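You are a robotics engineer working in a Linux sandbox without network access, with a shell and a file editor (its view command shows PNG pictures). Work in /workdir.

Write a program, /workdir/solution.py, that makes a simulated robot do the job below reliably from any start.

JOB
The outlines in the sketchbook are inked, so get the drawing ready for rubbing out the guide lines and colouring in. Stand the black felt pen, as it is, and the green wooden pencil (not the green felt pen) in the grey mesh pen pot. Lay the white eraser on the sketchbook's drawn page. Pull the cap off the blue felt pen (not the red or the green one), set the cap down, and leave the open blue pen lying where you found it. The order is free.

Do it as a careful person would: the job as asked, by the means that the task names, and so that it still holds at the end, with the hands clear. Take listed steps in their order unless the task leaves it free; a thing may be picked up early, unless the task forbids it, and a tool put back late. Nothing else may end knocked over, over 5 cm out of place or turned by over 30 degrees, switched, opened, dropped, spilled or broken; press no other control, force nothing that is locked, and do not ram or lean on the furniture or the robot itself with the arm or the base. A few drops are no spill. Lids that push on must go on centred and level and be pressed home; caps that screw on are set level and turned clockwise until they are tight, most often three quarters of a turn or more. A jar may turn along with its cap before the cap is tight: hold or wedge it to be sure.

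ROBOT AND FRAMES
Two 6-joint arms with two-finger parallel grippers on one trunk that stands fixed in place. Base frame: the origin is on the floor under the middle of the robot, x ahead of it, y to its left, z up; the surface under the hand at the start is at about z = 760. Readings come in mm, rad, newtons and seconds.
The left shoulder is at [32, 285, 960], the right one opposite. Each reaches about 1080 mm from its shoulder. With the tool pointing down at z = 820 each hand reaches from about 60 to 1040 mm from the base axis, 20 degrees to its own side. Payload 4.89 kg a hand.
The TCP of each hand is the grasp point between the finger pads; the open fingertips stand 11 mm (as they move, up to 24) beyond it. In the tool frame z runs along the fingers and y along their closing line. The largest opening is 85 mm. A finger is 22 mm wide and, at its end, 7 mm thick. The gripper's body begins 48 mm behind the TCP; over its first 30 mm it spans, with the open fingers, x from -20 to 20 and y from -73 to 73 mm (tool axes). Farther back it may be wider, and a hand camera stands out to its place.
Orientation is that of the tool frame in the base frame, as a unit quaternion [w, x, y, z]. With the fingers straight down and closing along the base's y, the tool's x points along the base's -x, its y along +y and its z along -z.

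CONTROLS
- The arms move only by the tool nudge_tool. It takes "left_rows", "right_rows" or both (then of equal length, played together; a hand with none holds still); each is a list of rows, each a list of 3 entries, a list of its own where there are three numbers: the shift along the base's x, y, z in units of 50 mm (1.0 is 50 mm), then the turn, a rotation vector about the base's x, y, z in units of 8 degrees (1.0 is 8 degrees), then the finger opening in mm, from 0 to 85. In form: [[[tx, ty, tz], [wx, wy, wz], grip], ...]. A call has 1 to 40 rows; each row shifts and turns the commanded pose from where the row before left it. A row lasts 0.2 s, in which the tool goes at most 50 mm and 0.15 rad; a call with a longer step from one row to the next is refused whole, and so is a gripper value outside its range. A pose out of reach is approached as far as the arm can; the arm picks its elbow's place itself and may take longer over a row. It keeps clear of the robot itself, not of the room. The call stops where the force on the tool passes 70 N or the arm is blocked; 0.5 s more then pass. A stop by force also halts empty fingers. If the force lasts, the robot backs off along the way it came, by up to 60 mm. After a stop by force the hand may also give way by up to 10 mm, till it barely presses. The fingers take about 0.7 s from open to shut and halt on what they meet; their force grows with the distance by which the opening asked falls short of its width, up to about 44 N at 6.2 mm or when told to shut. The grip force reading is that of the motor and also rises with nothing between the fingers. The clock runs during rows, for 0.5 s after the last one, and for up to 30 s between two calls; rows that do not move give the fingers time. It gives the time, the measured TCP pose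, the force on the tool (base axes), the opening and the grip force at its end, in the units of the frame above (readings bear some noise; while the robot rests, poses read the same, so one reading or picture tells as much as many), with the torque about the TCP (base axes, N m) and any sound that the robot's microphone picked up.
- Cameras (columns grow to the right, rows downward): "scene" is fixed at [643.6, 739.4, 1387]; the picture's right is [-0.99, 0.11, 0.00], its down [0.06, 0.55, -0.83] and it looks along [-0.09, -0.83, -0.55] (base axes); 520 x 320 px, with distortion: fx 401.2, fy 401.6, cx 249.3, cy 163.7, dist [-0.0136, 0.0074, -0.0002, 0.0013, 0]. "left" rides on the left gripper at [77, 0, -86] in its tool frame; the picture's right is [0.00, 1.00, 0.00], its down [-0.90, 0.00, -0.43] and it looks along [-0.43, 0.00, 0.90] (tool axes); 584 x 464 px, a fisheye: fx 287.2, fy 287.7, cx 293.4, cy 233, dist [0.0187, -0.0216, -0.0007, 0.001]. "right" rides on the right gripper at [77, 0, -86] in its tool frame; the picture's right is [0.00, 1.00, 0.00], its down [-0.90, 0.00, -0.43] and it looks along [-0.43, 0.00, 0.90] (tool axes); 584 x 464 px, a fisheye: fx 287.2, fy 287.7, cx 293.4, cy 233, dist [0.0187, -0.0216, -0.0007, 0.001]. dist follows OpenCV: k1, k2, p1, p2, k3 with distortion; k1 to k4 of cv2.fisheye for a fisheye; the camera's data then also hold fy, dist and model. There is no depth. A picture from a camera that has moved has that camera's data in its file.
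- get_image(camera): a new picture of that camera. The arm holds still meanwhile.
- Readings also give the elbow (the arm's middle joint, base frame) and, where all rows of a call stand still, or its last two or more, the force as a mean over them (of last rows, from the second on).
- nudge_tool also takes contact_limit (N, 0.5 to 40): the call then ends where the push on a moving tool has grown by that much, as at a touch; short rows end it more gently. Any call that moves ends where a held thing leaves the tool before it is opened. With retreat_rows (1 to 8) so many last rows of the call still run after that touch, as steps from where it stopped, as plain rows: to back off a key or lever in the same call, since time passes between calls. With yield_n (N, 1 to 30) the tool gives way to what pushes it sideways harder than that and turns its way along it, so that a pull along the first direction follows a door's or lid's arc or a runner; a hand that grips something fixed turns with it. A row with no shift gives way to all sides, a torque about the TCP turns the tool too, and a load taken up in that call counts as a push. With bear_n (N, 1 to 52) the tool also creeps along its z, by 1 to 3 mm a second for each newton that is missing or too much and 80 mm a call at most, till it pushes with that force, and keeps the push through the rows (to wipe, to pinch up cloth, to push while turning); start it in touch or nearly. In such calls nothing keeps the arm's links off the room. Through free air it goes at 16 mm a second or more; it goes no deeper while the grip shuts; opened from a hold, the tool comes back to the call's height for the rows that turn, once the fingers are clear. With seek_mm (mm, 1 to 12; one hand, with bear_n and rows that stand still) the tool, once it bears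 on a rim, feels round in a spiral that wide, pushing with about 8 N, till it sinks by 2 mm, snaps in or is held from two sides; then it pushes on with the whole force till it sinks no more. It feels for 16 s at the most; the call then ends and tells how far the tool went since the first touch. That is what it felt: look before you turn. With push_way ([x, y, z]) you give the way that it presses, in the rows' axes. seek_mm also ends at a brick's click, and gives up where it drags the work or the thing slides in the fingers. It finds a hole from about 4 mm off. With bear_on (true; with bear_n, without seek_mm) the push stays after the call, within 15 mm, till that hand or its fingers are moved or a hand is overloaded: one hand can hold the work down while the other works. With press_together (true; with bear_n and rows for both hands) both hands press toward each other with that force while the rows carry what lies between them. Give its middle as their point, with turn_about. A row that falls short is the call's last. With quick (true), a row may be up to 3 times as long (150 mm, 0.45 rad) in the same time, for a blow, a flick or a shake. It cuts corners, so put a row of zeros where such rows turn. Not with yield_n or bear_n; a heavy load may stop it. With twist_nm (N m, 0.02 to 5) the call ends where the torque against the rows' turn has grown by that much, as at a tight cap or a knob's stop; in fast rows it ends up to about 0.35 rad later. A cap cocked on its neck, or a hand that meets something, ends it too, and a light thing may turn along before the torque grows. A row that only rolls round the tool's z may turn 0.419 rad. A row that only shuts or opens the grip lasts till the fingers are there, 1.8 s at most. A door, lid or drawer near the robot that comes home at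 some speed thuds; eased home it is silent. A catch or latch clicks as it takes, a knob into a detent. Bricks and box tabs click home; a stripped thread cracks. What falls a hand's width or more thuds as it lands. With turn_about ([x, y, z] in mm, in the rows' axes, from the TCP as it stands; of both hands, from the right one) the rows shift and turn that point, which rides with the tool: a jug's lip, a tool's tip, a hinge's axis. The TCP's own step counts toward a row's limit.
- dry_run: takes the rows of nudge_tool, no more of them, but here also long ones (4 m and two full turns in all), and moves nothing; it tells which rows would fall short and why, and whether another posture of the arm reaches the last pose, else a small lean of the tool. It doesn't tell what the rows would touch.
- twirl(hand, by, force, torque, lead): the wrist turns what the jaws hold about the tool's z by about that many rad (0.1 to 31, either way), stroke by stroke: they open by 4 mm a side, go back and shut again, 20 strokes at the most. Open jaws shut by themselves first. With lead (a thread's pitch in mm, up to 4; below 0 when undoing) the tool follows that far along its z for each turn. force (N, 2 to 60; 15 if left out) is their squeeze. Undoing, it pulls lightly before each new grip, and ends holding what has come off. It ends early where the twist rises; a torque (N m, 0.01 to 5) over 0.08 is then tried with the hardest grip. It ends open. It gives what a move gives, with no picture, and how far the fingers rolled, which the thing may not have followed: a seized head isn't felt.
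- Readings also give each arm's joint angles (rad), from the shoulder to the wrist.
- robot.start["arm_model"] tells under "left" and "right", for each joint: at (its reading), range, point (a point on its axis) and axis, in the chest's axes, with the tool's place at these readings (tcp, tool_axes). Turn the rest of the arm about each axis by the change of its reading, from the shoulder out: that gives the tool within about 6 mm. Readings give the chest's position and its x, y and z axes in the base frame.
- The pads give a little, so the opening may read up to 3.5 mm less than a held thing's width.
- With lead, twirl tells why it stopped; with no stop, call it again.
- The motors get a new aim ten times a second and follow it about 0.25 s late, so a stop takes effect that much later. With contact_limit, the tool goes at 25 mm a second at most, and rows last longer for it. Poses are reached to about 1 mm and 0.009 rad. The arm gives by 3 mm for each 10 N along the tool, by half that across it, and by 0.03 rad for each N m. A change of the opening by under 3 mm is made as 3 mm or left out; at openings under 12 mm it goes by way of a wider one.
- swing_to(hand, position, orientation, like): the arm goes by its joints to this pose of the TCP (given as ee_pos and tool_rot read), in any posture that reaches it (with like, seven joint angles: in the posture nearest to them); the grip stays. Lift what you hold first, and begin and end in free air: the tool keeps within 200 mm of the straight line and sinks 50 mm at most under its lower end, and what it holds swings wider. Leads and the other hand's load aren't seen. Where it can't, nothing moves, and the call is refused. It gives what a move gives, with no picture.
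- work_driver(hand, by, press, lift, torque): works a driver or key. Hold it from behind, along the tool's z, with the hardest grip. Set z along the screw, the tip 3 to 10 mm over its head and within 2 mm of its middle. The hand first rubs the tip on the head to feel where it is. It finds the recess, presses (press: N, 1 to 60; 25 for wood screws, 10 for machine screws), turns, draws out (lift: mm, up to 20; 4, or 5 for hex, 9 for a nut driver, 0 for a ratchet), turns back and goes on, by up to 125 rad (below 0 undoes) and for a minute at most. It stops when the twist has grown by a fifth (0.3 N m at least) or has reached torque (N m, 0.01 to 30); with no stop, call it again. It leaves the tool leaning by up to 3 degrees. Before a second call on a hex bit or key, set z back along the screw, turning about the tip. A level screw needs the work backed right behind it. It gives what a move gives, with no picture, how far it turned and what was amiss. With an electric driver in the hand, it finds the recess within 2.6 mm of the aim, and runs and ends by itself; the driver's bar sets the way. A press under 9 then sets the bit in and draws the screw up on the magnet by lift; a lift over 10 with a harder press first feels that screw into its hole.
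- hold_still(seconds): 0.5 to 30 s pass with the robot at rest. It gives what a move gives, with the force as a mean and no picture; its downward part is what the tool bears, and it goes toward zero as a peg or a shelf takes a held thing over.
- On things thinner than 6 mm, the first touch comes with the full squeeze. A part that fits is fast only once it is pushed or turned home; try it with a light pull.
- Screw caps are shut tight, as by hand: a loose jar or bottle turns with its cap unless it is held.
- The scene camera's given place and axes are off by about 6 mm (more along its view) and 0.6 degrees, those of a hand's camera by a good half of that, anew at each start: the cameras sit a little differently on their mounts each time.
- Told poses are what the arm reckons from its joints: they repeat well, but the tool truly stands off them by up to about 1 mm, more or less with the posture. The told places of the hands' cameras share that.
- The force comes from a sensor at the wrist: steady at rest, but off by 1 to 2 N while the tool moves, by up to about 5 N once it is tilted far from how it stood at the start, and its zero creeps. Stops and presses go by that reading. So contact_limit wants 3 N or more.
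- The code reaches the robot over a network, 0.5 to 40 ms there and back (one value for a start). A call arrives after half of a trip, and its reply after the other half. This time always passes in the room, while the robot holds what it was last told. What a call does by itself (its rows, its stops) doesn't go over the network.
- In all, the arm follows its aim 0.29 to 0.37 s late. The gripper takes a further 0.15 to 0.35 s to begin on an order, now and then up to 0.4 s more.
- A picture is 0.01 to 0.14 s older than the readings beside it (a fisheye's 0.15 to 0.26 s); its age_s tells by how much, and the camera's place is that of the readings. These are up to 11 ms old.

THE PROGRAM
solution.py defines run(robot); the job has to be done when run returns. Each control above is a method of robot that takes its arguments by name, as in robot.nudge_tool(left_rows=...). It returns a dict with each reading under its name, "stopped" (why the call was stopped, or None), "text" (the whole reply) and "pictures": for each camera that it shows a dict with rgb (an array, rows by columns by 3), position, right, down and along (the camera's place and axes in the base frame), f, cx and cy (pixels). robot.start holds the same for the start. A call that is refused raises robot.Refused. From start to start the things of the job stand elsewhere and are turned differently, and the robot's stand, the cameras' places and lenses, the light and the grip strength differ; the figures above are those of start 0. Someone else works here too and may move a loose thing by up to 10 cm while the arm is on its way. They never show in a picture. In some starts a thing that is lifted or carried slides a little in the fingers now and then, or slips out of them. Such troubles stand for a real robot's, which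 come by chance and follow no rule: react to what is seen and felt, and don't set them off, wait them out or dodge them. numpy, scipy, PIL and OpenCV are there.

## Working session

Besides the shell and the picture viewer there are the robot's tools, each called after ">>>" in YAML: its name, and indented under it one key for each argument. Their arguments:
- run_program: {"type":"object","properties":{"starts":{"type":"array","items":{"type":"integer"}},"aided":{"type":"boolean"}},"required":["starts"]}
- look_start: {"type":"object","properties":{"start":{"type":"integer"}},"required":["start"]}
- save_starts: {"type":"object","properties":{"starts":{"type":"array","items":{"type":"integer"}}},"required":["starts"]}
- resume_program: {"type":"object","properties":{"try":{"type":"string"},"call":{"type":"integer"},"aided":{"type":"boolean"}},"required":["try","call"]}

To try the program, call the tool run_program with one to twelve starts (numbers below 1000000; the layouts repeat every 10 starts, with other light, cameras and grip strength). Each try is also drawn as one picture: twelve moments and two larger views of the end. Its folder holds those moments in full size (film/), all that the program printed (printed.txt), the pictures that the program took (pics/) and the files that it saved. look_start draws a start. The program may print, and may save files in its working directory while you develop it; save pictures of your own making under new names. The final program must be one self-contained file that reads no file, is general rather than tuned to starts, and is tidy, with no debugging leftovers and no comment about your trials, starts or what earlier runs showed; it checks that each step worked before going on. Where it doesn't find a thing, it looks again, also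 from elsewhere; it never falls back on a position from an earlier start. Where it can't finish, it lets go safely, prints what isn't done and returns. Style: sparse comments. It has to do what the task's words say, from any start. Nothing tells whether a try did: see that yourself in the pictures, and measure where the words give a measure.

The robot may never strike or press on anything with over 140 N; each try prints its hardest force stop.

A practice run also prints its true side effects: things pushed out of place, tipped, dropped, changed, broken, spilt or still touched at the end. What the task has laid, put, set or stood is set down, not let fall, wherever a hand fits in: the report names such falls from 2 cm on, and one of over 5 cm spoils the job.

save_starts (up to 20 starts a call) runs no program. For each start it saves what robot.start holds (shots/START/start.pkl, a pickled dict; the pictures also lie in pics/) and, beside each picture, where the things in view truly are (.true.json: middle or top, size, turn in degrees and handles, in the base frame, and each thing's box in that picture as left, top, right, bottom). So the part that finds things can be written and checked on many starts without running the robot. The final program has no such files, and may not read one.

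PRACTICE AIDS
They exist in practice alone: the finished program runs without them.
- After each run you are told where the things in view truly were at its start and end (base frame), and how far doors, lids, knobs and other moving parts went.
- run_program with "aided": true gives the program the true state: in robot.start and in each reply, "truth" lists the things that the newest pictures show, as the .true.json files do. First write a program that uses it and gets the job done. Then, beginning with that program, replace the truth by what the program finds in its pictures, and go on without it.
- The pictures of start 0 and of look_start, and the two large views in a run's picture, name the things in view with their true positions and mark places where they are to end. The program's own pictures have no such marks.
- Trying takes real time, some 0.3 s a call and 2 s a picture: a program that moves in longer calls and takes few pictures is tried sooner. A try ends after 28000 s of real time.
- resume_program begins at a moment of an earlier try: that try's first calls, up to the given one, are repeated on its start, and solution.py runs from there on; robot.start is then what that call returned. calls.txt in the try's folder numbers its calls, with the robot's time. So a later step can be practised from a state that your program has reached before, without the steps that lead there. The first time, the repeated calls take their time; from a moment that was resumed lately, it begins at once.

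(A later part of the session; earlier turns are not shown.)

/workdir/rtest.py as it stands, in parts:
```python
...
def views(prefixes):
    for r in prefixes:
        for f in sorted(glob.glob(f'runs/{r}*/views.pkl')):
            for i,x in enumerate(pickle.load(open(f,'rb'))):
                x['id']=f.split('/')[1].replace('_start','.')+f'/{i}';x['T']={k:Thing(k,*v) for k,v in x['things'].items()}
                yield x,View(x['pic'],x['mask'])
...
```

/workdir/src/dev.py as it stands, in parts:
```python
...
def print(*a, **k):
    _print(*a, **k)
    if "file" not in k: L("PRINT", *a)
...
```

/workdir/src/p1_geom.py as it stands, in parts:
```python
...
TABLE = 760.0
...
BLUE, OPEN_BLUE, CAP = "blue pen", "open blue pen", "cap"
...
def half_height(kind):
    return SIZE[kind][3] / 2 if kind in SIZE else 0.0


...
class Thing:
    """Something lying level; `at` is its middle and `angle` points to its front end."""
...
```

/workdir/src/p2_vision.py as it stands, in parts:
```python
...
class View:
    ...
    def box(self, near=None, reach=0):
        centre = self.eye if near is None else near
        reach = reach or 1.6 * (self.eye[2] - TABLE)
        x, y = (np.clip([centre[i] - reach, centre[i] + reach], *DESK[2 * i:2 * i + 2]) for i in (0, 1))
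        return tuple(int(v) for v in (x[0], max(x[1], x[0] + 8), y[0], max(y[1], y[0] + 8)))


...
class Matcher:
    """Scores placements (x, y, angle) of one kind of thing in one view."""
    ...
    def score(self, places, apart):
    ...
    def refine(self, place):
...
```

```bash
cd /workdir; cat src/p5_job.py src/dev.py build.sh
```

```text
# ---------------------------------------------------------------- the job

ROUNDS = 4
# Hand, x, y, heading and lean of the views that together cover the desk, and a second set.
SURVEYS = ((("right", 660, -330, 0, 0), ("right", 660, -110, 0, 0), ("left", 660, 400, 0, 0),
            ("left", 660, 130, 0, 0), ("left", 860, 40, -25, 10)),
           (("right", 600, -420, -50, 0), ("right", 700, -200, 50, 0), ("left", 600, 130, -70, 0),
            ("left", 640, 480, 50, 0), ("left", 860, 330, 0, 10), ("left", 840, 60, 15, 15)))


class Job:
    def __init__(self, robot):
        self.desk = Desk()
        self.rig = Rig(robot, self.desk)
        self.plan = Planner(self.rig, self.desk)
        self.home = None  # where the blue pen was found
        self.offered = set()  # the pens that have been taken to the pot
        self.looker = self.latest = None

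    # Finding things

    def go(self, hand, pose):
        rig, idle = self.rig, other(hand)
        body = rig.body(hand, pose, rig.opening[hand], slack=0)
        if body is not None and not rig.load[idle] and gap(body, rig.occupied(idle)) < 110:
            rig.park(idle)
        rig.travel(hand, pose)

    def look(self, hand, pose):
        if not self.rig.load[hand]:
            self.rig.opening[hand] = 85
        self.go(hand, pose)
        self.looker, self.latest = hand, self.rig.view(hand)
        return self.latest

    def spot(self, view, kind, near=None, within=0.0, whole=True):
        """The best match on the table or on the page."""
        book = self.desk.things.get(BOOK)
        found = [detect(view, kind, PAGE if kind == BOOK else TABLE, near, within, whole)]
        if book and kind in SIZE and (near is None or norm(near - book.at) < within + 130):
            found.append(detect(view, kind, PAGE, near if within else book.at, within or 130, whole))
            found = [thing for thing in found if thing and (
                self.desk.on_page(thing.at, -12) if thing.at[2] > PAGE else not self.desk.on_page(thing.at, 12))]
        return max(filter(None, found), key=lambda thing: thing.score, default=None)

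    def survey(self, places):
        views = []
        for hand, x, y, heading, lean in places:
            views.append(self.look(hand, Pose(np.array([x, y, TABLE + 300.0 - 3 * lean]), heading, lean)))
            self.desk.chart(views[-1])
        return views

    def candidates(self, kind, views):
        found = [self.spot(view, kind) for view in views]
        distinct = []
        for thing in sorted(filter(None, found), key=lambda thing: -thing.score):
            if thing.score > ENOUGH[kind] - 0.15 and all(norm(thing.at - old.at) > 40 for old in distinct):
                distinct.append(thing)
        return distinct[:2]

    def inspect(self, guess):
        """Looks closely at a thing that should be about there, from elsewhere too if need be."""
        tried = []
        for _ in range(3):
            hand, pose = self.plan.look(guess, tried)
            view = self.look(hand, pose)
            thing = self.spot(view, guess.kind, guess.at, 170)
            if thing and thing.score > ENOUGH[thing.kind]:
                self.desk.note(thing)
                if norm(thing.at - guess.at) < 45:
                    self.watch_pot(view, pose, thing)
                    return thing
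                guess = thing
            else:
                tried.append(pose)
        return None

    def watch_pot(self, view, pose, thing):
        pot = self.desk.things.get(POT)
        if pot and thing.kind != POT and norm(pot.at - thing.at) < 320:
            seen = detect(view, POT, TABLE, pot.at, 120)
            if seen and seen.score > ENOUGH[POT] and norm(seen.at - pot.at) > 15:
                self.note_pot(seen)

    def note_pot(self, pot):
        old = self.desk.things.get(POT, pot)
        self.desk.standing = {kind: ends + pot.at - old.at for kind, ends in self.desk.standing.items()}
        self.desk.note(pot)

    def guesses(self, kind):
        if kind in self.desk.things:
            yield self.desk.things[kind]
        for places in SURVEYS:
            self.desk.things.pop(kind, None)
            yield from self.candidates(kind, self.survey(places))

    def locate(self, kind):
        for guess in self.guesses(kind):
            thing = self.inspect(guess)
            if thing:
                return thing
        raise Trouble(f"the {kind} is not to be found")

    # Handling things

    def close_on(self, grip, kind):
        self.rig.grip(grip.hand, 0)
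        if not -4.5 < self.rig.width(grip.hand) - grip.width < 3.5:
            self.rig.grip(grip.hand, grip.opening)
            raise Trouble(f"the {grip.hand} hand missed the {kind}")

    def reach_down(self, grip):
        """From the hover to the grip's depth, or to just clear of the ground."""
        rig, hand = self.rig, grip.hand
        touched = rig.feel(hand, grip.pose.moved(-5 * UP))
        if touched:
            if rig.pose[hand].at[2] > grip.pose.at[2] + 22:
                raise Trouble(f"the {hand} hand met something on its way down")
            growth = finger_drop(max(grip.width - 3, 0), grip.pose.lean) - finger_drop(grip.opening, grip.pose.lean)
            at = np.array([*grip.pose.at[:2], rig.pose[hand].at[2] + max(growth, 0) + 0.4])
            rig.move(hand, replace(grip.pose, at=at))
        return touched

    def take(self, grip, thing):
        """Closes the hand on a lying thing."""
        rig, hand = self.rig, grip.hand
        rig.grip(hand, grip.opening)
        self.go(hand, grip.pose.moved(HOVER * UP))
        if still_there(rig.view(hand), thing) < 0.4:
            raise Trouble(f"the {thing.kind} is no longer where it was")
        touched = self.reach_down(grip)
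        self.close_on(grip, thing.kind)
        rig.load[hand] = replace(grip, pose=grip.pose.moved(UP) if touched else rig.pose[hand]).load(thing)
        del self.desk.things[thing.kind]

    def lower(self, hand, pose):
        """Carries the load over a place and feels it down."""
        self.go(hand, pose.moved(14 * UP))
        if not self.rig.feel(hand, pose.moved(-10 * UP), step=2):
            raise Trouble(f"there is nothing under the {self.rig.load[hand].kind}")

    def let_go(self, hand):
        rig = self.rig
        load, rig.load[hand] = rig.load[hand], None
        thing = load.lying(rig.pose[hand])
        thing.at[2] = self.desk.ground(thing.at) + half_height(load.kind)
        self.desk.note(thing)
        rig.grip(hand, int(load.width + 8))
        rig.move(hand, rig.pose[hand].moved(HOVER * UP), step=8)

    def put_aside(self, hand, avoid=()):
        """Lays what the hand holds on the nearest bare place."""
        load, pose = self.rig.load[hand], self.rig.pose[hand]
        along = load.ends[1] - load.ends[0]
        if abs(along[1]) < norm(along) / 2:
            pose = replace(pose, lean=np.degrees(np.arctan(-along[2] / along[0])))
        thing = load.lying(pose)
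        spots = self.plan.table_spots(thing, thing.at, (0, -45, 45), avoid)
        place = cheapest(self.plan.laying(Grip(hand, pose, load.width), thing, spots))
        if not place:
            raise Trouble(f"there is no room for the {load.kind}")
        self.lower(hand, place[0])
        self.let_go(hand)

    def shift(self, thing, spots):
        plan = self.plan.shifting(thing, spots)
        if not plan:
            raise Trouble(f"the {thing.kind} can't be brought to its place")
        grip, pose = plan
        self.take(grip, thing)
        self.lower(grip.hand, pose)
        self.let_go(grip.hand)

    def recover(self):
        for hand in HANDS:
            try:
                if self.rig.load[hand] and self.rig.load[other(hand)] and \
                        self.rig.load[hand].kind == self.rig.load[other(hand)].kind:
                    self.let_go(hand)
                elif self.rig.load[hand]:
                    self.put_aside(hand)
            except Trouble as trouble:
                print(trouble)

    # The blue pen

    def pull_cap(self):
        rig, pen = self.rig, self.locate(BLUE)
        plan = self.plan.uncapping(pen)
        if not plan:
            raise Trouble("there is no room to pull the cap off")
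        hold, place, pull = plan
        self.take(hold, pen)
        self.home = self.home or pen
        if place is not pen:
            self.lower(hold.hand, follow(hold.pose, pen, place))
        held = rig.load[hold.hand].lying(rig.pose[hold.hand])
        pull = replace(pull, pose=follow(pull.pose, place, held))
        rig.grip(pull.hand, pull.opening)
        rig.travel(pull.hand, pull.pose.moved(HOVER * UP))
        self.reach_down(pull)
        self.close_on(pull, CAP)
        pull = replace(pull, pose=rig.pose[pull.hand])
        rig.load[pull.hand] = pull.load(Thing(CAP, held.point(67), held.angle))
        rig.move(pull.hand, pull.pose.moved(PULL * towards(held.angle)), step=5)
        rig.load[hold.hand] = replace(hold, pose=rig.pose[hold.hand]).load(replace(held, kind=OPEN_BLUE))
        home = replace(self.home, kind=OPEN_BLUE)
        self.put_aside(pull.hand, [home.spheres, replace(held, kind=OPEN_BLUE).spheres])
        if norm(held.at - home.at) > 10:
            rig.park(pull.hand)
            self.lower(hold.hand, follow(hold.pose, pen, home))
        self.let_go(hold.hand)

    def uncap(self):
        if OPEN_BLUE not in self.desk.things:
            self.pull_cap()
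        pen = self.locate(OPEN_BLUE)
        if not self.at_home(pen):
            self.shift(pen, [(0, replace(self.home, kind=OPEN_BLUE))])
            if not self.at_home(self.locate(OPEN_BLUE)):
                raise Trouble("the blue pen is not back in its place")

    def at_home(self, pen):
        return norm((pen.at - self.home.at)[:2]) < 18 and abs(wrap(pen.angle - self.home.angle)) < 12

    # The eraser

    def lay_eraser(self):
        self.locate(BOOK)
        eraser = self.locate(ERASER)
        if not self.desk.on_page(eraser.spheres, 10):
            self.shift(eraser, self.plan.page_spots())
            self.locate(BOOK)
            if not self.desk.on_page(self.locate(ERASER).spheres, 10):
                raise Trouble("the eraser is not on the page")

    # The pot

    def hand_over(self, grip, pen, offer, take, offered):
        rig = self.rig
        rig.grip(take.hand, take.opening)
        rig.travel(grip.hand, offer)
        held = rig.load[grip.hand].lying(rig.pose[grip.hand])
        take = replace(take, pose=follow(take.pose, offered, held))
        rig.travel(take.hand, take.pose.moved(HOVER * UP))
        if rig.feel(take.hand, take.pose, step=4):
            raise Trouble(f"the {take.hand} hand met something on its way to the {pen.kind}")
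        self.close_on(take, pen.kind)
        rig.load[take.hand], rig.load[grip.hand] = take.load(held), None
        rig.grip(grip.hand, grip.opening)
        rig.move(grip.hand, rig.pose[grip.hand].moved(HOVER * UP), step=10)
        rig.park(grip.hand)

    def insertion(self, hand):
        plan = cheapest(self.plan.insertions(hand, self.rig.load[hand], self.rig.pose[hand].heading))
        if not plan:
            raise Trouble("the pot is out of reach")
        return plan

    def insert(self, hand):
        rig = self.rig
        load = rig.load[hand]
        self.offered.add(load.kind)
        for _ in range(3):
            view = self.look(hand, self.plan.look_back(hand, self.insertion(hand)[0]))
            pot = detect(view, POT, TABLE, self.desk.things[POT].at, 130, whole=False)
            if not pot or pot.score < ENOUGH[POT] - 0.1:
                raise Trouble("the pot is no longer where it was")
            moved = norm(pot.at - self.desk.things[POT].at) > 25
            self.note_pot(pot)
            if moved:
                continue
            entry, final = self.insertion(hand)
            rig.travel(hand, entry)
            rig.feel(hand, final.moved(-6 * UP), step=3.5)
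            rig.view(hand)
            ends = rig.pose[hand].world(load.ends)
            if ends[0, 2] < POT_FLOOR + 15:
                rig.load[hand] = None
                rig.grip(hand, RELEASE)
                rig.move(hand, rig.pose[hand].backed(60), step=12)
                self.desk.standing[load.kind] = ends
                return
            rig.move(hand, entry)
        raise Trouble(f"the {load.kind} doesn't go into the pot")

    def look_into_pot(self):
        """Finds the pot, and in it the pens that may have got there."""
        pot, tried = self.locate(POT), []
        view, found = self.latest, {}
        while True:
            for kind in self.offered - set(found):
                score, ends = standing_in(view, pot, kind)
                if score > 0.45:
                    found[kind] = ends
            if len(found) == len(self.offered) or len(tried) == 2:
                break
            tried.append(self.rig.pose[self.looker])
            view = self.look(*self.plan.look(pot, tried))
        self.desk.standing = found
        for kind in found:
            self.desk.things.pop(kind, None)

    def stand(self, kind):
        self.look_into_pot()
        if kind in self.desk.standing:
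            return
        pen = self.locate(kind)
        self.offered.discard(kind)
        plan = self.plan.potting(pen)
        if not plan:
            self.shift(pen, self.plan.table_spots(pen, MIDDLE, (0, -pen.angle)))
            pen = self.locate(kind)
            plan = self.plan.potting(pen)
        if not plan:
            raise Trouble(f"the {kind} can't be brought to the pot")
        grip, meeting = plan
        self.take(grip, pen)
        if meeting:
            self.hand_over(grip, pen, *meeting)
        self.insert(meeting[1].hand if meeting else grip.hand)
        self.look_into_pot()
        if kind not in self.desk.standing:
            raise Trouble(f"the {kind} is not to be seen in the pot")

    def run(self):
        steps = {"uncapping the blue pen": self.uncap, "standing the black pen in the pot": lambda: self.stand(BLACK),
                 "laying the eraser on the page": self.lay_eraser, "standing the pencil in the pot": lambda: self.stand(PENCIL)}
        views = self.survey(SURVEYS[0])
        for kind in (BOOK, POT, BLUE, BLACK, ERASER, PENCIL):
            for thing in self.candidates(kind, views)[:1]:
                self.desk.note(thing)
        todo = list(steps)
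        for _ in range(ROUNDS):
            for name in list(todo):
                try:
                    steps[name]()
                    todo.remove(name)
                except Trouble as trouble:
                    print(f"{name}: {trouble}")
                    self.recover()
        for hand in HANDS:
            self.rig.park(hand)
        print("Not done: " + ", ".join(todo) if todo else "Done.")


def run(robot):
    Job(robot).run()


# ======== development logging
import pickle, time, traceback, inspect as _inspect
_log, _views, _state = open("log.txt", "w"), [], {"n": 0}
def _P(p): return f"{p.at.round(1).tolist()} h{wrap(p.heading):.1f} l{p.lean:.1f}".replace(", ", ",")
def _who(): return "<".join(f.function for f in _inspect.stack(0)[2:6] if f.function[0] not in "_<")
def L(*a): print(*a, file=_log, flush=True)
_seen = []
def _held(truth):
    rig = _state.get("rig")
    if not rig or not truth: return
    for h in HANDS:
        ld = rig.load[h]
        if ld:
            mid = ld.lying(rig.pose[h]).at; d = np.diff(rig.pose[h].world(ld.ends), axis=0)[0]
            t = min((t for t in truth if "centre" in t), key=lambda t: norm(t["centre"] - mid), default=None)
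            if t and norm(t["centre"] - mid) < 60:
                L("     held", ld.kind, "|", t["name"], "err(tool)", ((t["centre"] - mid) @ rig.pose[h].axes).round(1), "tilt", t["tilt"], "exp", np.degrees(np.arccos(d[2] / norm(d))).round())
_init = Rig.__init__
def _init2(self, *a): _init(self, *a); _state["rig"] = self
Rig.__init__ = _init2
_there = still_there
def still_there(view, thing):
    r = _there(view, thing); L(f"     there {thing.kind} {r:.2f}"); return r
_standing = standing_in
def standing_in(view, pot, kind):
    r = _standing(view, pot, kind); L(f"     standing {kind} {r[0]:.2f} {(r[1] - pot.at).round().tolist()}"); return r
_into = Job.look_into_pot
def _into2(self):
    _into(self)
    if EXTRA and self.desk.standing and len(self.desk.standing) > _state.get("extra", 0):
        _state["extra"] = len(self.desk.standing); pot = self.desk.things[POT]
        for turn in (-40, 50):
            p = Pose(np.zeros(3), bearing(pot.at - self.rig.arms["left"].base) + turn, 22); p = p.moved(pot.at + 60 * UP - p.world((17, 0, 150)))
            if self.plan.free("left", p): self.look("left", p)
Job.look_into_pot = _into2
EXTRA = True
class _Robot:
    def __init__(s, r): s.r, s.start, s.Refused = r, r.start, r.Refused
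    def nudge_tool(s, **k):
        _state["n"] += 1
        r = s.r.nudge_tool(**k); h = "left" if "left_rows" in k else "right"
        L(f"#{_state['n']} t{r['t']:.0f} {h[0]} {_who()} n{len(k[h+'_rows'])} at{r[h+'_ee_pos']} F{r[h+'_wrist_force']} w{r['left_grip_width']}/{r['right_grip_width']}".replace(", ", ","), (r["stopped"] or "")[:110], ("SOUND " + str(r["sound"])) if r.get("sound") else "")
        _state["last"] = r
        _held(r.get("truth"))
        return r
    def get_image(s, **k):
        _state["n"] += 1
        r = _state["pic"] = s.r.get_image(**k)
        return r
_view = Rig.view
def _view2(self, hand):
    v = _view(self, hand); r = _state["pic"]; truth = r.get("truth")
    _views.append(dict(n=_state["n"], who=_who(), hand=hand, pic=v.camera, truth=truth, pose=(self.pose[hand].at, self.pose[hand].heading, self.pose[hand].lean), width=self.width(hand),
                       mask=joined([self.pose[hand].world(hand_shape(round(max(self.width(hand), 0)))), self.occupied(other(hand))]),
                       load=self.load[hand] and (self.load[hand].kind, self.load[hand].ends), things={k: (t.at, t.angle) for k, t in self.desk.things.items()}, standing=dict(self.desk.standing)))
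    L(f"#{_state['n']} VIEW {len(_views)-1} {hand[0]} {_who()} {_P(self.pose[hand])}")
    _held(truth)
    return v
Rig.view = _view2
_detect = detect
def detect(view, kind, ground, near=None, within=0.0, whole=True):
    t = _detect(view, kind, ground, near, within, whole)
    if near is not None and t and (t.score > 0.3 or ground == TABLE):
        err = ""
        truth = [x for x in _state["pic"].get("truth") or [] if "centre" in x and x["name"] != "pen cap"]
        if truth and view.camera is _views[-1]["pic"]:
            x = min(truth, key=lambda x: norm(x["centre"][:2] - t.at[:2])); err = f"{x['name']} {(t.at[:2] - x['centre'][:2]).round(1)}"
        L(f"     {kind} {t.at.round(1)} a{t.angle:.1f} s{t.score:.2f} {err}")
    return t
_print = print
def print(*a, **k):
    _print(*a, **k)
    if "file" not in k: L("PRINT", *a)
def run(robot):
    t0 = time.process_time()
    try:
        Job(_Robot(robot)).run()
    except Exception:
        print(traceback.format_exc()[-900:])
    L("cpu", time.process_time() - t0)
    pickle.dump(_views, open("views.pkl", "wb"))
#!/bin/sh
# ./build.sh [dev]: concatenates the sources to solution.py
cat src/p1_geom.py > solution.py; echo >> solution.py
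for f in src/p2_vision.py src/p3_motion.py src/p4_plan.py src/p5_job.py; do cat $f >> solution.py; done
[ "$1" = dev ] && cat src/dev.py >> solution.py
python3 -m py_compile solution.py
```

```bash
cd /workdir; cut -c1-170 runs/005_start1/log.txt | grep -v 'move<travel<go' | head -120; ls runs/005_start1; cat runs/005_start1/printed.txt | tail -30
```

```text
#2 VIEW 0 r look<survey<run<run [660.3,-330.0,1059.8] h0.0 l-0.1
#4 VIEW 1 r look<survey<run<run [659.5,-110.0,1059.8] h0.0 l0.0
#6 VIEW 2 l look<survey<run<run [660.0,400.2,1060.1] h0.0 l0.0
#7 t10 r play<move<park<go n13 at[480.0,-449.5,1039.8] F[0.9,0.2,0.4] w85.2/85.2  
#9 VIEW 3 l look<survey<run<run [659.9,130.1,1060.5] h0.0 l0.0
#11 VIEW 4 l look<survey<run<run [859.7,39.6,1029.1] h-24.9 l10.1
     black pen [869.5 -38.5 780.5] a-114.0 s0.38 
     black pen [ 871.8 -111.   780.5] a-46.8 s0.93 
     black pen [ 868.8 -114.2  780.5] a-47.8 s0.64 
     black pen [ 830.  -130.   780.5] a-112.5 s0.31 
     black pen [ 866.8 -111.   780.5] a-47.8 s0.85 felt pen [-1.2 -2. ]
     eraser [ 896.9 -121.1  782. ] a-44.5 s0.31 
     eraser [ 901.9 -129.1  782. ] a-44.5 s0.39 sketchbook [-22.1  -3.1]
#12 t38 l play<move<park<go n17 at[480.5,449.7,1040.5] F[0.4,-0.4,0.5] w85.2/85.2  
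#14 VIEW 5 r look<inspect<locate<pull_cap [635.2,-41.7,904.7] h33.4 l0.2
     blue pen [623.5 -57.  764.8] a-91.5 s0.67 felt pen [ 2.5 -8. ]
#15 t44 l play<grip<take<pull_cap n3 at[480.8,449.8,1040.3] F[0.1,-0.5,0.2] w30.8/85.2  
#16 t47 r play<move<park<go n15 at[480.2,-450.2,1040.3] F[0.1,0.3,0.1] w30.8/85.2  
#18 VIEW 6 l take<pull_cap<uncap<run [624.6,-27.3,817.1] h-91.6 l14.9
     there blue pen 0.70
#19 t55 l play<feel<reach_down<take n15 at[624.5,-26.7,785.7] F[0.0,-0.6,0.2] w30.8/85.2 stopped in row 15 (left hand): the force on the tool changed by as much as was as
#20 t56 l play<move<reach_down<take n4 at[623.8,-27.5,786.9] F[0.2,-0.6,0.3] w30.8/85.2  
#21 t58 l play<grip<close_on<take n3 at[623.9,-27.4,786.9] F[0.2,-0.3,-0.2] w9.2/85.2  
#22 t60 r play<grip<pull_cap<uncap n3 at[480.3,-450.0,1040.3] F[-0.2,0.4,-0.2] w9.2/34.8  
     held blue pen | felt pen err(tool) [ 8.  -0.7 -1.1] tilt 89 exp 90.0
#23 t64 r play<move<travel<pull_cap n16 at[621.9,-124.5,817.6] F[0.2,0.3,2.1] w9.2/34.8  
     held blue pen | felt pen err(tool) [ 8.  -0.7 -1.1] tilt 89 exp 90.0
#24 t68 r play<feel<reach_down<pull_cap n15 at[621.9,-124.4,785.0] F[0.2,-0.3,2.0] w9.2/34.8 stopped in row 15 (right hand): the force on the tool changed by as much as w
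     held blue pen | felt pen err(tool) [ 8.  -0.7 -1.1] tilt 89 exp 90.0
#25 t69 r play<move<reach_down<pull_cap n4 at[621.4,-124.1,786.3] F[0.9,-0.4,0.5] w9.2/34.8  
     held blue pen | felt pen err(tool) [ 8.  -0.7 -1.1] tilt 89 exp 90.0
#26 t71 r play<grip<close_on<pull_cap n3 at[621.5,-124.1,786.3] F[1.0,0.0,1.4] w9.2/8.8  
     held blue pen | felt pen err(tool) [ 8.  -0.7 -1.1] tilt 89 exp 90.0
#27 t73 r play<move<pull_cap<uncap n12 at[621.0,-158.5,786.2] F[0.1,0.0,1.2] w8.8/0.0 stopped in row 9 (right hand): the held thing left the tool; the commanded pose is n
     held blue pen | felt pen err(tool) [ 6.7 -0.7 -1.8] tilt 89 exp 90.0
PRINT uncapping the blue pen: the cap slipped out of the right hand
#28 t77 r play<move<park<go n17 at[479.9,-449.6,1039.8] F[0.5,0.7,-0.4] w8.8/0.0  
     held blue pen | felt pen err(tool) [ 6.7 -0.7 -1.8] tilt 89 exp 90.0
     held blue pen | felt pen err(tool) [ 6.4  0.2 -1.9] tilt 89 exp 90.0
#30 t83 l play<feel<lower<put_aside n13 at[603.1,-35.6,786.8] F[0.6,-0.5,0.4] w8.8/0.0 stopped in row 10 (left hand): the force on the tool changed by as much as was aske
     held blue pen | felt pen err(tool) [  3.9   0.2 -11.6] tilt 89 exp 90.0
#31 t84 l play<grip<let_go<put_aside n3 at[603.0,-35.7,786.8] F[0.5,-0.3,-0.7] w17.6/0.0  
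#32 t87 l play<move<let_go<put_aside n8 at[602.8,-35.4,819.0] F[0.6,-0.1,-0.8] w17.6/0.0  
#34 VIEW 7 l look<inspect<locate<look_into_pot [682.2,428.8,950.2] h0.3 l-0.2
     pot [665.2 428.5 760. ] a0.0 s0.90 pen pot [ 1.2 -1.5]
#36 VIEW 8 r look<inspect<locate<stand [841.7,-122.6,917.4] h20.8 l19.9
     black pen [ 876.2 -103.5  764.5] a-47.8 s0.95 felt pen [8.2 5.5]
     black pen [ 870.  -110.5  780.5] a-46.2 s0.87 felt pen [ 2.  -1.5]
#37 t98 r play<grip<take<stand n3 at[841.7,-122.8,917.6] F[-0.6,0.8,-0.4] w85.2/31.2  
#39 VIEW 9 r take<stand<run [847.7,-87.5,830.5] h-46.4 l-0.1
     there black pen 0.96
#40 t105 r play<feel<reach_down<take n15 at[847.8,-87.6,799.5] F[-0.9,0.1,1.3] w85.2/31.2 stopped in row 15 (right hand): the force on the tool changed by as much as was 
#41 t106 r play<move<reach_down<take n4 at[847.7,-87.6,800.5] F[-0.2,0.4,0.2] w85.2/31.2  
#42 t108 r play<grip<close_on<take n3 at[847.7,-87.6,800.5] F[-0.3,0.4,0.0] w85.2/9.2  
#43 t109 l play<grip<hand_over<stand n3 at[682.3,428.6,950.2] F[0.0,-0.6,-0.2] w31.6/9.2  
     held black pen | felt pen err(tool) [ 2.5 -0.4  0.6] tilt 90 exp 90.0
#44 t116 r play<move<travel<hand_over n28 at[636.0,-97.1,818.1] F[0.3,0.0,0.7] w31.6/9.2  
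     held black pen | felt pen err(tool) [2.2 0.1 0. ] tilt 90 exp 90.0
#45 t119 l play<move<travel<hand_over n15 at[596.3,-28.7,838.2] F[0.0,-0.9,-1.3] w31.6/9.2  
     held black pen | felt pen err(tool) [2.9 0.4 0.1] tilt 90 exp 90.0
#46 t122 l play<feel<hand_over<stand n9 at[596.9,-28.6,806.0] F[-0.1,-0.5,-1.5] w31.6/9.2  
     held black pen | felt pen err(tool) [2.9 0.4 1.1] tilt 90 exp 90.0
#47 t123 l play<grip<close_on<hand_over n3 at[596.8,-28.7,806.0] F[-0.3,-0.8,-1.8] w9.2/9.2  
     held black pen | felt pen err(tool) [2.9 0.4 0.1] tilt 90 exp 90.0
#48 t125 r play<grip<hand_over<stand n3 at[636.1,-97.1,818.2] F[0.1,0.3,0.7] w9.2/30.8  
     held black pen | felt pen err(tool) [-2.5  0.5  2.3] tilt 90 exp 90.0
#49 t127 r play<move<hand_over<stand n7 at[635.8,-97.2,850.0] F[-0.4,0.4,-0.2] w9.2/30.8  
     held black pen | felt pen err(tool) [-2.5  0.5  2.3] tilt 90 exp 90.0
#50 t132 r play<move<park<hand_over n20 at[479.1,-449.2,1039.4] F[-0.3,0.3,0.4] w9.2/30.8  
     held black pen | felt pen err(tool) [-2.5  0.5  2.3] tilt 90 exp 90.0
     held black pen | felt pen err(tool) [-3.3 -0.4  2.5] tilt 12 exp 12.0
#52 VIEW 10 l look<insert<stand [601.9,348.2,997.9] h-59.8 l-38.0
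     held black pen | felt pen err(tool) [-2.6 -0.7  2.7] tilt 12 exp 12.0
     pot [663.  431.2 760. ] a0.0 s0.76 pen pot [-1.   1.2]
#53 t140 l play<move<travel<insert n8 at[653.5,447.2,993.0] F[-0.2,0.1,1.9] w9.2/30.8  
     held black pen | felt pen err(tool) [-2.3 -0.6  3.2] tilt 12 exp 12.0
#54 t147 l play<feel<insert<stand n34 at[660.2,434.4,885.0] F[0.2,0.3,3.0] w8.8/30.8 stopped in row 33 (left hand): the force on the tool changed by as much as was asked;
     held black pen | felt pen err(tool) [ 3.9 -1.  -5.9] tilt 12 exp 12.0
#55 VIEW 11 l insert<stand<run [660.2,434.4,885.0] h-59.7 l-37.6
     held black pen | felt pen err(tool) [-2.2 -0.2  1.9] tilt 12 exp 12.0
#56 t148 l play<grip<insert<stand n3 at[660.2,434.4,884.9] F[0.1,0.5,1.5] w22.3/30.8  
#57 t151 l play<move<insert<stand n9 at[678.9,402.7,932.3] F[-0.6,0.2,1.3] w22.3/30.8  
#59 VIEW 12 l look<inspect<locate<look_into_pot [679.3,430.9,950.0] h1.1 l0.0
     pot [665.5 428.5 760. ] a0.0 s0.90 pen pot [ 1.5 -1.5]
     standing black pen 1.00 [[13.0, -2.0, 4.0], [-33.0, 35.0, 134.0]]
#61 VIEW 13 l look<stand [634.7,454.3,965.7] h-39.5 l21.9
#63 VIEW 14 l look<stand [640.0,397.4,965.5] h51.1 l22.1
#65 VIEW 15 r look<inspect<locate<lay_eraser [873.5,-135.0,960.4] h18.9 l19.8
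     sketchbook [ 925.9 -117.5  776. ] a69.0 s0.83 painted page [3.9 0.5]
#67 VIEW 16 l look<inspect<locate<lay_eraser [627.0,276.2,905.8] h-14.4 l0.0
     eraser [609.7 282.8 766. ] a-133.8 s1.00 eraser [-0.3 -1.2]
     pot [663.8 428.8 760. ] a0.0 s0.72 pen pot [-0.2 -1.2]
#68 t172 r play<grip<take<shift n3 at[873.6,-135.5,960.6] F[-0.3,-0.2,-1.4] w84.8/43.9  
#69 t175 l play<move<park<go n10 at[480.0,450.3,1040.2] F[0.5,0.2,0.4] w84.8/43.9  
#71 VIEW 17 r take<shift<lay_eraser<run [610.1,282.4,815.7] h46.4 l15.0
     there eraser 0.88
#72 t182 r play<feel<reach_down<take n15 at[610.2,282.3,783.8] F[0.0,0.1,0.9] w84.8/43.9 stopped in row 15 (right hand): the force on the tool changed by as much as was a
#73 t184 r play<move<reach_down<take n4 at[609.5,282.9,786.4] F[0.8,0.4,-0.1] w84.8/43.9  
#74 t186 r play<grip<close_on<take n3 at[609.5,282.9,786.3] F[0.2,0.3,0.1] w84.8/22.1  
PRINT oute, goal, step=25.0 if self.load[hand] else 42.0)
    ~~~~~~~~~^^^^^^^^^^^^^^^^^^^^^^^^^^^^^^^^^^^^^^^^^^^^^^^^^^^^^^^^^^^^
  File "solution.py", line 670, in move
    stopped = self.play(hand, self.paced(hand, keys, step) + [keys[-1]])
  File "solution.py", line 635, in play
    self.reading = self.robot.nudge_tool(**{hand + "_rows": rows}, **options)
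                   ~~~~~~~~~~~~~~~~~~~~~^^^^^^^^^^^^^^^^^^^^^^^^^^^^^^^^^^^^^
  File "solution.py", line 1409, in nudge_tool
    _held(r.get("truth"))
    ~~~~~^^^^^^^^^^^^^^^^
  File "solution.py", line 1382, in _held
    L("     held", ld.kind, "|", t["name"], "err(tool)", ((t["centre"] - mid) @ rig.pose[h].axes).round(1), "tilt", t["tilt"], "exp", np.degrees(np.arccos(d[2] / norm(d))
                                                                                                                    ~^^^^^^^^
KeyError: 'tilt'

cpu 25.202571058
calls.txt
film
film.png
log.txt
pics
printed.txt
solution.py
views.pkl
uncapping the blue pen: the cap slipped out of the right hand
oute, goal, step=25.0 if self.load[hand] else 42.0)
    ~~~~~~~~~^^^^^^^^^^^^^^^^^^^^^^^^^^^^^^^^^^^^^^^^^^^^^^^^^^^^^^^^^^^^
  File "solution.py", line 670, in move
    stopped = self.play(hand, self.paced(hand, keys, step) + [keys[-1]])
  File "solution.py", line 635, in play
    self.reading = self.robot.nudge_tool(**{hand + "_rows": rows}, **options)
                   ~~~~~~~~~~~~~~~~~~~~~^^^^^^^^^^^^^^^^^^^^^^^^^^^^^^^^^^^^^
  File "solution.py", line 1409, in nudge_tool
    _held(r.get("truth"))
    ~~~~~^^^^^^^^^^^^^^^^
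  File "solution.py", line 1382, in _held
    L("     held", ld.kind, "|", t["name"], "err(tool)", ((t["centre"] - mid) @ rig.pose[h].axes).round(1), "tilt", t["tilt"], "exp", np.degrees(np.arccos(d[2] / norm(d))).round())
                                                                                                                    ~^^^^^^^^
KeyError: 'tilt'
```

```bash
cd /workdir; export PYTHONPATH=$PYTHONPATH:/workdir; cat vshow.py rtest.py; python3 vshow.py 005_start1 2 1 5 6
```

```text
import pickle,sys,cv2,numpy as np,glob
run=glob.glob(f'runs/{sys.argv[1]}*')[0];V=pickle.load(open(run+'/views.pkl','rb'));cols=int(sys.argv[2]);sc=float(sys.argv[3]);T=[]
for i in map(int,sys.argv[4:]):
    t=cv2.resize(V[i]['pic']['rgb'][:,:,::-1],None,fx=sc,fy=sc,interpolation=cv2.INTER_AREA);cv2.putText(t,str(i),(3,14),0,.5,(0,255,255));T.append(t)
while len(T)%cols:T.append(0*T[0])
cv2.imwrite('tmp/m.png',np.vstack([np.hstack(T[i:i+cols]) for i in range(0,len(T),cols)]))
# re-runs the detectors on logged views: rtest.py RUNPREFIX.. 
from solution import *
import pickle,sys,glob,time
def views(prefixes):
    for r in prefixes:
        for f in sorted(glob.glob(f'runs/{r}*/views.pkl')):
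            for i,x in enumerate(pickle.load(open(f,'rb'))):
                x['id']=f.split('/')[1].replace('_start','.')+f'/{i}';x['T']={k:Thing(k,*v) for k,v in x['things'].items()}
                yield x,View(x['pic'],x['mask'])
if __name__=='__main__':
  for x,v in views(sys.argv[1:]):
    p=Pose(*x['pose']);T=x['T'];o=[]
    if x['who'].startswith('take'):
        t=min((t for t in T.values() if t.kind in SIZE),key=lambda t:norm(t.at-p.at));o.append(f'{t.kind} there {still_there(v,t):.2f}; moved along '+' '.join(f'{still_there(v,replace(t,at=t.point(d))):.2f}' for d in (-60,-25,25,60))+f' across {still_there(v,replace(t,at=t.point(0,18))):.2f}')
    if 'inspect' in x['who'] or 'insert' in x['who'] or 'into' in x['who']:
        if BOOK in T and norm(T[BOOK].at[:2]-p.at[:2])<120: t=detect(v,BOOK,PAGE,T[BOOK].at,170);o.append(f'book {t.at[:2]} {t.angle} {t.score:.2f}')
        if norm(T[POT].at[:2]-p.at[:2])<170 and 'look' in x['who']:
            t=detect(v,POT,TABLE,T[POT].at,130,not x['load']);o.append(f'pot {t.at[:2]} {t.score:.2f}')
            if not x['load']:
                for k in (BLACK,PENCIL): s,e=standing_in(v,t,k);o.append(f'{k[:5]}{"*"*(k in x["standing"])} {s:.2f}')
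    if o: print(x['id'],*o)
```

View /workdir/tmp/m.png

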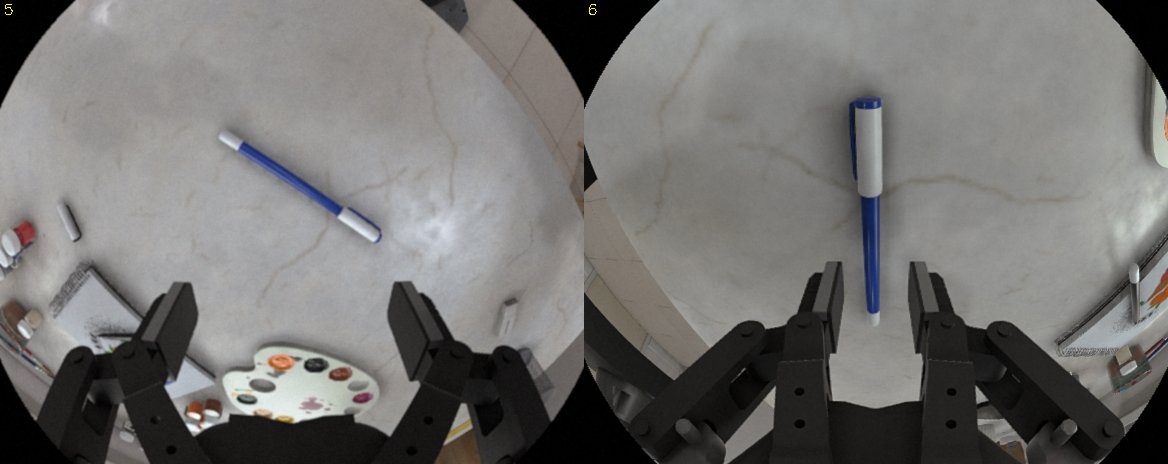

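```bash
cd /workdir; for s in 0 2 7; do echo == $s; cut -c1-130 runs/005_start$s/log.txt | grep -E 'PRINT|there|standing|SOUND|cpu|^     (blue|open|pencil|eraser|pot|sketch|black)' | awk '!/s0\.[0-4]/' ; grep held runs/005_start$s/log.txt | cut -c1-90| uniq | awk '{print}' | wc -l; done
```

```text
== 0
     black pen [ 870.5 -107.8  780.5] a-46.2 s0.92 
     black pen [ 827.5 -115.   780.5] a65.8 s0.53 
     black pen [ 870.2 -110.5  780.5] a-47.5 s0.81 felt pen [ 2.2 -1.5]
     blue pen [621.  -46.  764.8] a90.0 s0.77 felt pen [0. 2.]
     there blue pen 0.64
     open blue pen [619.5 -47.  764.5] a90.8 s0.97 felt pen [-0.5  2. ]
     pot [627.5 202.5 760. ] a0.0 s0.91 pen pot [ 2.5 -1.5]
     black pen [ 874.2 -100.5  764.5] a-47.5 s0.92 felt pen [6.2 8.5]
     black pen [ 867.  -107.8  780.5] a-47.5 s0.89 felt pen [-1.   1.2]
     there black pen 0.96
     pot [626.2 204.  760. ] a0.0 s0.74 pen pot [1.2 0. ]
     pot [627.5 202.2 760. ] a0.0 s0.93 pen pot [ 2.5 -1.8]
     standing black pen 0.99 [[5.0, -13.0, 4.0], [-32.0, 41.0, 131.0]]
     sketchbook [ 924.1 -114.7  776. ] a69.2 s0.85 painted page [2.1 3.3]
     eraser [548.7 219.4 766. ] a-78.0 s0.98 eraser [ 2.7 -0.6]
     pot [632.2 202.8 760. ] a0.0 s0.63 pen pot [ 7.2 -1.2]
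     there eraser -0.01
PRINT laying the eraser on the page: the eraser is no longer where it was
     pot [628.2 201.5 760. ] a0.0 s0.95 pen pot [ 2.2 -1.5]
     standing black pen 0.99 [[13.0, -8.0, 4.0], [-40.0, 38.0, 128.0]]
     pencil [ 556.2 -399.   763.5] a-180.0 s0.92 drawing pencil [1.2 1. ]
     there pencil 0.90
     pot [627.2 204.5 760. ] a0.0 s0.79 pen pot [1.2 1.5]
     pot [628.2 201.2 760. ] a0.0 s0.96 pen pot [ 2.2 -1.8]
     standing black pen 0.99 [[18.0, -13.0, 4.0], [-34.0, 39.0, 127.0]]
     standing pencil 0.69 [[-3.0, -27.0, 4.0], [-38.0, 45.0, 154.0]]
     sketchbook [ 923.9 -114.7  776. ] a69.2 s0.86 painted page [1.9 3.3]
     eraser [529.2 305.9 766. ] a-79.5 s0.88 eraser [ 2.2 -2.1]
     eraser [528.4 306.9 766. ] a-78.8 s0.99 eraser [ 1.4 -1.1]
     there eraser 0.93
     sketchbook [ 923.9 -114.7  776. ] a69.2 s0.86 painted page [1.9 3.3]
     eraser [ 920.9 -122.2  766. ] a-170.2 s0.74 painted page [-1.1 -4.2]
     eraser [ 904.9 -126.9  782. ] a-169.8 s1.00 eraser [0.9 1.1]
PRINT Done.
cpu 31.428598375
31
== 2
     black pen [914.8   5.5 780.5] a-114.0 s0.51 
     black pen [916.  -64.2 780.5] a-46.8 s0.95 
     black pen [921.2 -69.5 780.5] a-47.0 s0.55 
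     black pen [915.  -63.  780.5] a-47.2 s0.85 felt pen [-3. -4.]
     blue pen [671.2  -2.5 764.8] a89.5 s0.62 felt pen [ 0.2 -3.5]
     pot [651.  211.5 760. ] a0.0 s0.53 pen pot [-1.   7.5]
     there blue pen 0.52
     open blue pen [668.   -5.  764.5] a90.0 s0.96 felt pen [ 0. -5.]
     pot [650.8 211.  760. ] a0.0 s0.55 pen pot [-1.2  7. ]
     pot [650.  201.5 760. ] a0.0 s0.92 pen pot [-2.  -2.5]
     black pen [922.8 -56.8 764.5] a-48.2 s0.93 felt pen [4.8 2.2]
     black pen [915.8 -64.5 780.5] a-48.2 s0.90 felt pen [-2.2 -5.5]
     there black pen 0.91
     pot [648.5 209.2 760. ] a0.0 s0.89 pen pot [-3.5  5.2]
     pot [649.8 201.2 760. ] a0.0 s0.91 pen pot [-2.2 -2.8]
     standing black pen 1.00 [[15.0, 8.0, 4.0], [18.0, 43.0, 143.0]]
     sketchbook [971.4 -71.2 776. ] a68.8 s0.81 painted page [-0.6 -3.2]
     eraser [742.2 142.9 766. ] a175.0 s0.99 eraser [-2.8 -2.1]
     pot [649.8 201.5 760. ] a0.0 s0.58 pen pot [-2.2 -2.5]
     there eraser 0.25
PRINT laying the eraser on the page: the eraser is no longer where it was
     pot [649.8 201.  760. ] a0.0 s0.87 pen pot [-2.2 -3. ]
     standing black pen 1.00 [[13.0, 10.0, 4.0], [19.0, 43.0, 143.0]]
     pencil [ 602.5 -354.2  763.5] a179.8 s0.88 drawing pencil [-2.5 -4.2]
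     there pencil 0.86
     pot [646.2 205.2 760. ] a0.0 s0.88 pen pot [-5.8  1.2]
     pot [649.5 201.5 760. ] a0.0 s0.87 pen pot [-2.5 -2.5]
     standing black pen 1.00 [[17.0, 10.0, 4.0], [17.0, 43.0, 143.0]]
     standing pencil 0.81 [[10.0, -17.0, 4.0], [-19.0, 54.0, 156.0]]
     sketchbook [971.1 -72.2 776. ] a68.5 s0.84 painted page [-0.9 -4.2]
     eraser [742.2 143.  766. ] a174.5 s0.99 eraser [-2.8 -2. ]
     pot [649.5 201.5 760. ] a0.0 s0.60 pen pot [-2.5 -2.5]
     there eraser 0.23
PRINT laying the eraser on the page: the eraser is no longer where it was
     sketchbook [970.6 -73.2 776. ] a68.5 s0.82 sketchbook [-3.4  2.8]
     eraser [742.8 143.  766. ] a174.8 s0.99 eraser [-2.2 -2. ]
     pot [649.8 201.8 760. ] a0.0 s0.59 pen pot [-2.2 -2.2]
     there eraser 0.30
PRINT laying the eraser on the page: the eraser is no longer where it was
     sketchbook [970.7 -70.5 776. ] a68.8 s0.80 painted page [-1.3 -2.5]
     eraser [742.2 143.  766. ] a174.5 s0.98 eraser [-2.8 -2. ]
     pot [649.8 201.5 760. ] a0.0 s0.60 pen pot [-2.2 -2.5]
     there eraser 0.25
PRINT laying the eraser on the page: the eraser is no longer where it was
PRINT Not done: laying the eraser on the page
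cpu 38.329059352
31
== 7
     black pen [923.5 -44.8 780.5] a66.8 s0.54 
     black pen [966.5  -8.2 780.5] a-47.5 s0.70 felt pen [-1.5  0.8]
     blue pen [721.   54.  764.8] a88.8 s0.95 felt pen [0. 3.]
     there blue pen 0.69
     open blue pen [724.   55.  764.5] a88.8 s0.96 felt pen [-1.  4.]
     pot [729.  505.8 760. ] a0.0 s0.91 pen pot [-1.   0.8]
     black pen [971.5  -1.2 764.5] a-48.2 s0.91 felt pen [3.5 7.8]
     black pen [964.8  -9.5 780.5] a-48.2 s0.88 felt pen [-3.2 -0.5]
     there black pen 0.80
     black pen [ 642.8 -150.8  764.5] a-48.5 s0.97 felt pen [-2.2  1.2]
     there black pen 0.91
     pot [728.5 508.8 760. ] a0.0 s0.62 pen pot [-1.5  3.8]
     pot [728.8 505.5 760. ] a0.0 s0.88 pen pot [-1.2  0.5]
     standing black pen 1.00 [[5.0, 2.0, 4.0], [-16.0, 45.0, 139.0]]
     sketchbook [1021.1  -15.5  776. ] a69.2 s0.56 painted page [-0.9  2.5]
     eraser [778.5 -38.9 766. ] a70.2 s0.96 eraser [-1.5  1.1]
     eraser [774.8 -40.4 782. ] a71.0 s0.95 eraser [-5.2 -0.4]
     there eraser 0.66
     sketchbook [1020.4  -16.2  776. ] a69.2 s0.50 painted page [-1.6  1.8]
     sketchbook [1019.4  -17.   776. ] a68.2 s0.61 painted page [-2.6  1. ]
     eraser [1018.3   -3.5  766. ] a30.2 s0.75 eraser [13.3  6.5]
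     eraser [1003.5   -9.8  782. ] a29.2 s0.99 eraser [-1.5  0.2]
     pot [729.5 505.8 760. ] a0.0 s0.88 pen pot [-0.5  0.8]
     standing black pen 1.00 [[2.0, -7.0, 4.0], [-18.0, 45.0, 136.0]]
     pencil [ 652.  -299.   763.5] a-180.0 s0.81 drawing pencil [-3.  1.]
     there pencil 0.72
     pot [726.  504.2 760. ] a0.0 s0.88 pen pot [-4.  -0.8]
     pot [728.5 505.5 760. ] a0.0 s0.91 pen pot [-1.5  0.5]
     standing pencil 0.78 [[32.0, 17.0, 4.0], [-50.0, -35.0, 144.0]]
     standing black pen 1.00 [[8.0, 32.0, 4.0], [-23.0, 32.0, 144.0]]
PRINT Done.
cpu 29.217415155
34
```

```bash
cd /workdir; for s in 0 2 7; do echo == $s; grep -B1 held runs/005_start$s/log.txt | grep -A1 VIEW | grep held | cut -c1-100; done
```

```text
== 0
     held black pen | felt pen err(tool) [ 0.7 -0.4  0.1] tilt 12 exp 12.0
     held black pen | felt pen err(tool) [ 0.6 -0.7 -0.4] tilt 12 exp 12.0
     held pencil | drawing pencil err(tool) [ 1.1  0.2 -0.8] tilt 13 exp 12.0
     held pencil | drawing pencil err(tool) [ 1.7 -0.5 -1.4] tilt 13 exp 12.0
== 2
     held black pen | felt pen err(tool) [-3.6  0.5  0.7] tilt 9 exp 12.0
     held black pen | felt pen err(tool) [-4.2  0.5  0.9] tilt 9 exp 12.0
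     held pencil | drawing pencil err(tool) [-1.7 -0.2  1.8] tilt 27 exp 27.0
     held pencil | drawing pencil err(tool) [-2.1  0.6  1.4] tilt 12 exp 12.0
== 7
     held black pen | felt pen err(tool) [ 1.9 -0.3 -2.8] tilt 12 exp 12.0
     held black pen | felt pen err(tool) [ 2.4 -0.1 -1.9] tilt 12 exp 12.0
     held pencil | drawing pencil err(tool) [-1.2 -0.5  0.3] tilt 27 exp 27.0
     held pencil | drawing pencil err(tool) [-1.  -0.   0.6] tilt 12 exp 12.0
```

```bash
cd /workdir; export PYTHONPATH=$PYTHONPATH:/workdir; ./build.sh; cat > tmp/parts.py <<'E'
from rtest import *
np.set_printoptions(precision=2,suppress=True,linewidth=200)
def parts(v,t,whole=True):
    m=Matcher(v,t.kind,v.box(t.at,130),t.at[2]-half_height(t.kind),whole);p=np.array([[*t.at[:2],t.angle]])
    f,h=m.parts(p,5.0);return f[0],h[0],m.score(p,5.0)[0]
if __name__=='__main__':
  for x,v in views(['004','005']):
    if 'pull_cap' in x['who']:
        tr=[t for t in x['truth'] if t['name']=='felt pen' and abs(t['centre'][1]-x['T'][BLUE].at[1])<30 and abs(t['centre'][0]-x['T'][BLUE].at[0])<30][0]
        m=Matcher(v,BLUE,v.box(tr['centre'],130),TABLE,False)
        pl=m.refine(np.array([*tr['centre'][:2],90.]));t=Thing(BLUE,np.array([*pl[:2],764.8]),pl[2])
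        print(x['id'],pl,*parts(v,t,False)[::2])
E
python3 tmp/parts.py
```

```text
004.6/5 [621.     1.5   88.75] [0.97 0.99 0.97 0.99 0.95 0.99 0.97 0.95 0.96 1.  ] 0.9614232689142226
004.6/6 [622.5   2.   87.5] [ 0.97  0.99  0.98  0.98  0.91  0.95  0.97  0.81  0.93 -0.94] 0.34276385605335236
005.0/5 [621. -46.  90.] [0.96 0.99 0.96 0.99 0.98 0.99 0.96 0.99 0.99 0.3 ] 0.7697186877330144
005.0/6 [618.5 -44.   88.5] [0.95 0.94 0.96 0.96 0.89 0.87 0.98 0.23 0.83 0.1 ] 0.469247396538655
005.1/5 [623.5  -48.5   89.25] [ 0.96  0.99  0.94  0.98  0.97  0.99  0.96  0.99  0.99 -0.16] 0.6253730411330859
005.1/6 [620.25 -48.75  88.25] [0.99 0.98 0.98 0.98 0.96 0.98 0.89 0.99 1.   1.  ] 0.9505465666453045
005.2/5 [671.25  -2.5   89.5 ] [ 0.95  0.99  0.95  0.98  0.97  0.99  0.95  0.99  0.99 -0.19] 0.6191193982958794
005.2/6 [675.    -1.    88.25] [0.95 0.96 0.96 0.96 0.9  0.85 0.97 0.45 0.82 0.03] 0.5104303235188127
005.7/5 [721.    54.    88.75] [0.96 0.98 0.96 0.99 0.94 0.99 0.95 0.94 0.96 1.  ] 0.9525976310173672
005.7/6 [721.25  50.    88.5 ] [0.97 0.99 0.99 0.99 0.96 0.96 0.97 0.53 0.93 0.09] 0.5733668307463329
```

```bash
cd /workdir; export PYTHONPATH=$PYTHONPATH:/workdir; grep -B1 'there eraser' runs/005_start[027]/log.txt | grep VIEW | cut -c1-120; grep -B2 -E 'sketchbook \[' runs/005_start7/log.txt | grep VIEW
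```

```text
runs/005_start0/log.txt-#75 VIEW 18 r take<shift<lay_eraser<run [546.1,233.4,816.2] h-78.2 l25.2
runs/005_start0/log.txt-#117 VIEW 30 r take<shift<lay_eraser<run [528.3,306.7,813.8] h101.3 l0.2
runs/005_start2/log.txt-#79 VIEW 18 r take<shift<lay_eraser<run [742.9,143.3,806.2] h84.9 l25.3
runs/005_start2/log.txt-#119 VIEW 29 r take<shift<lay_eraser<run [743.0,142.6,806.0] h84.3 l24.8
runs/005_start2/log.txt-#127 VIEW 32 r take<shift<lay_eraser<run [742.3,144.1,806.4] h84.8 l25.2
runs/005_start2/log.txt-#135 VIEW 35 r take<shift<lay_eraser<run [742.1,143.4,805.7] h84.6 l25.0
runs/005_start7/log.txt-#87 VIEW 20 r take<shift<lay_eraser<run [778.9,-39.2,815.6] h70.6 l35.2
#82 VIEW 18 r look<inspect<locate<lay_eraser [930.3,-52.4,941.6] h22.8 l34.8
#96 VIEW 21 r look<inspect<locate<lay_eraser [932.6,-51.9,941.6] h22.8 l35.0
#99 VIEW 22 l look<inspect<locate<lay_eraser [934.9,22.9,941.0] h-24.5 l35.2
```

```bash
cd /workdir; export PYTHONPATH=$PYTHONPATH:/workdir; python3 vshow.py 005_start2 2 0.8 18 17; cp tmp/m.png tmp/a.png; python3 vshow.py 005_start7 2 0.8 20 18; python3 -c "
import cv2,numpy as np
cv2.imwrite('tmp/m.png',np.vstack([cv2.imread('tmp/a.png'),cv2.imread('tmp/m.png')]))"
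```

```text
(no output)
```

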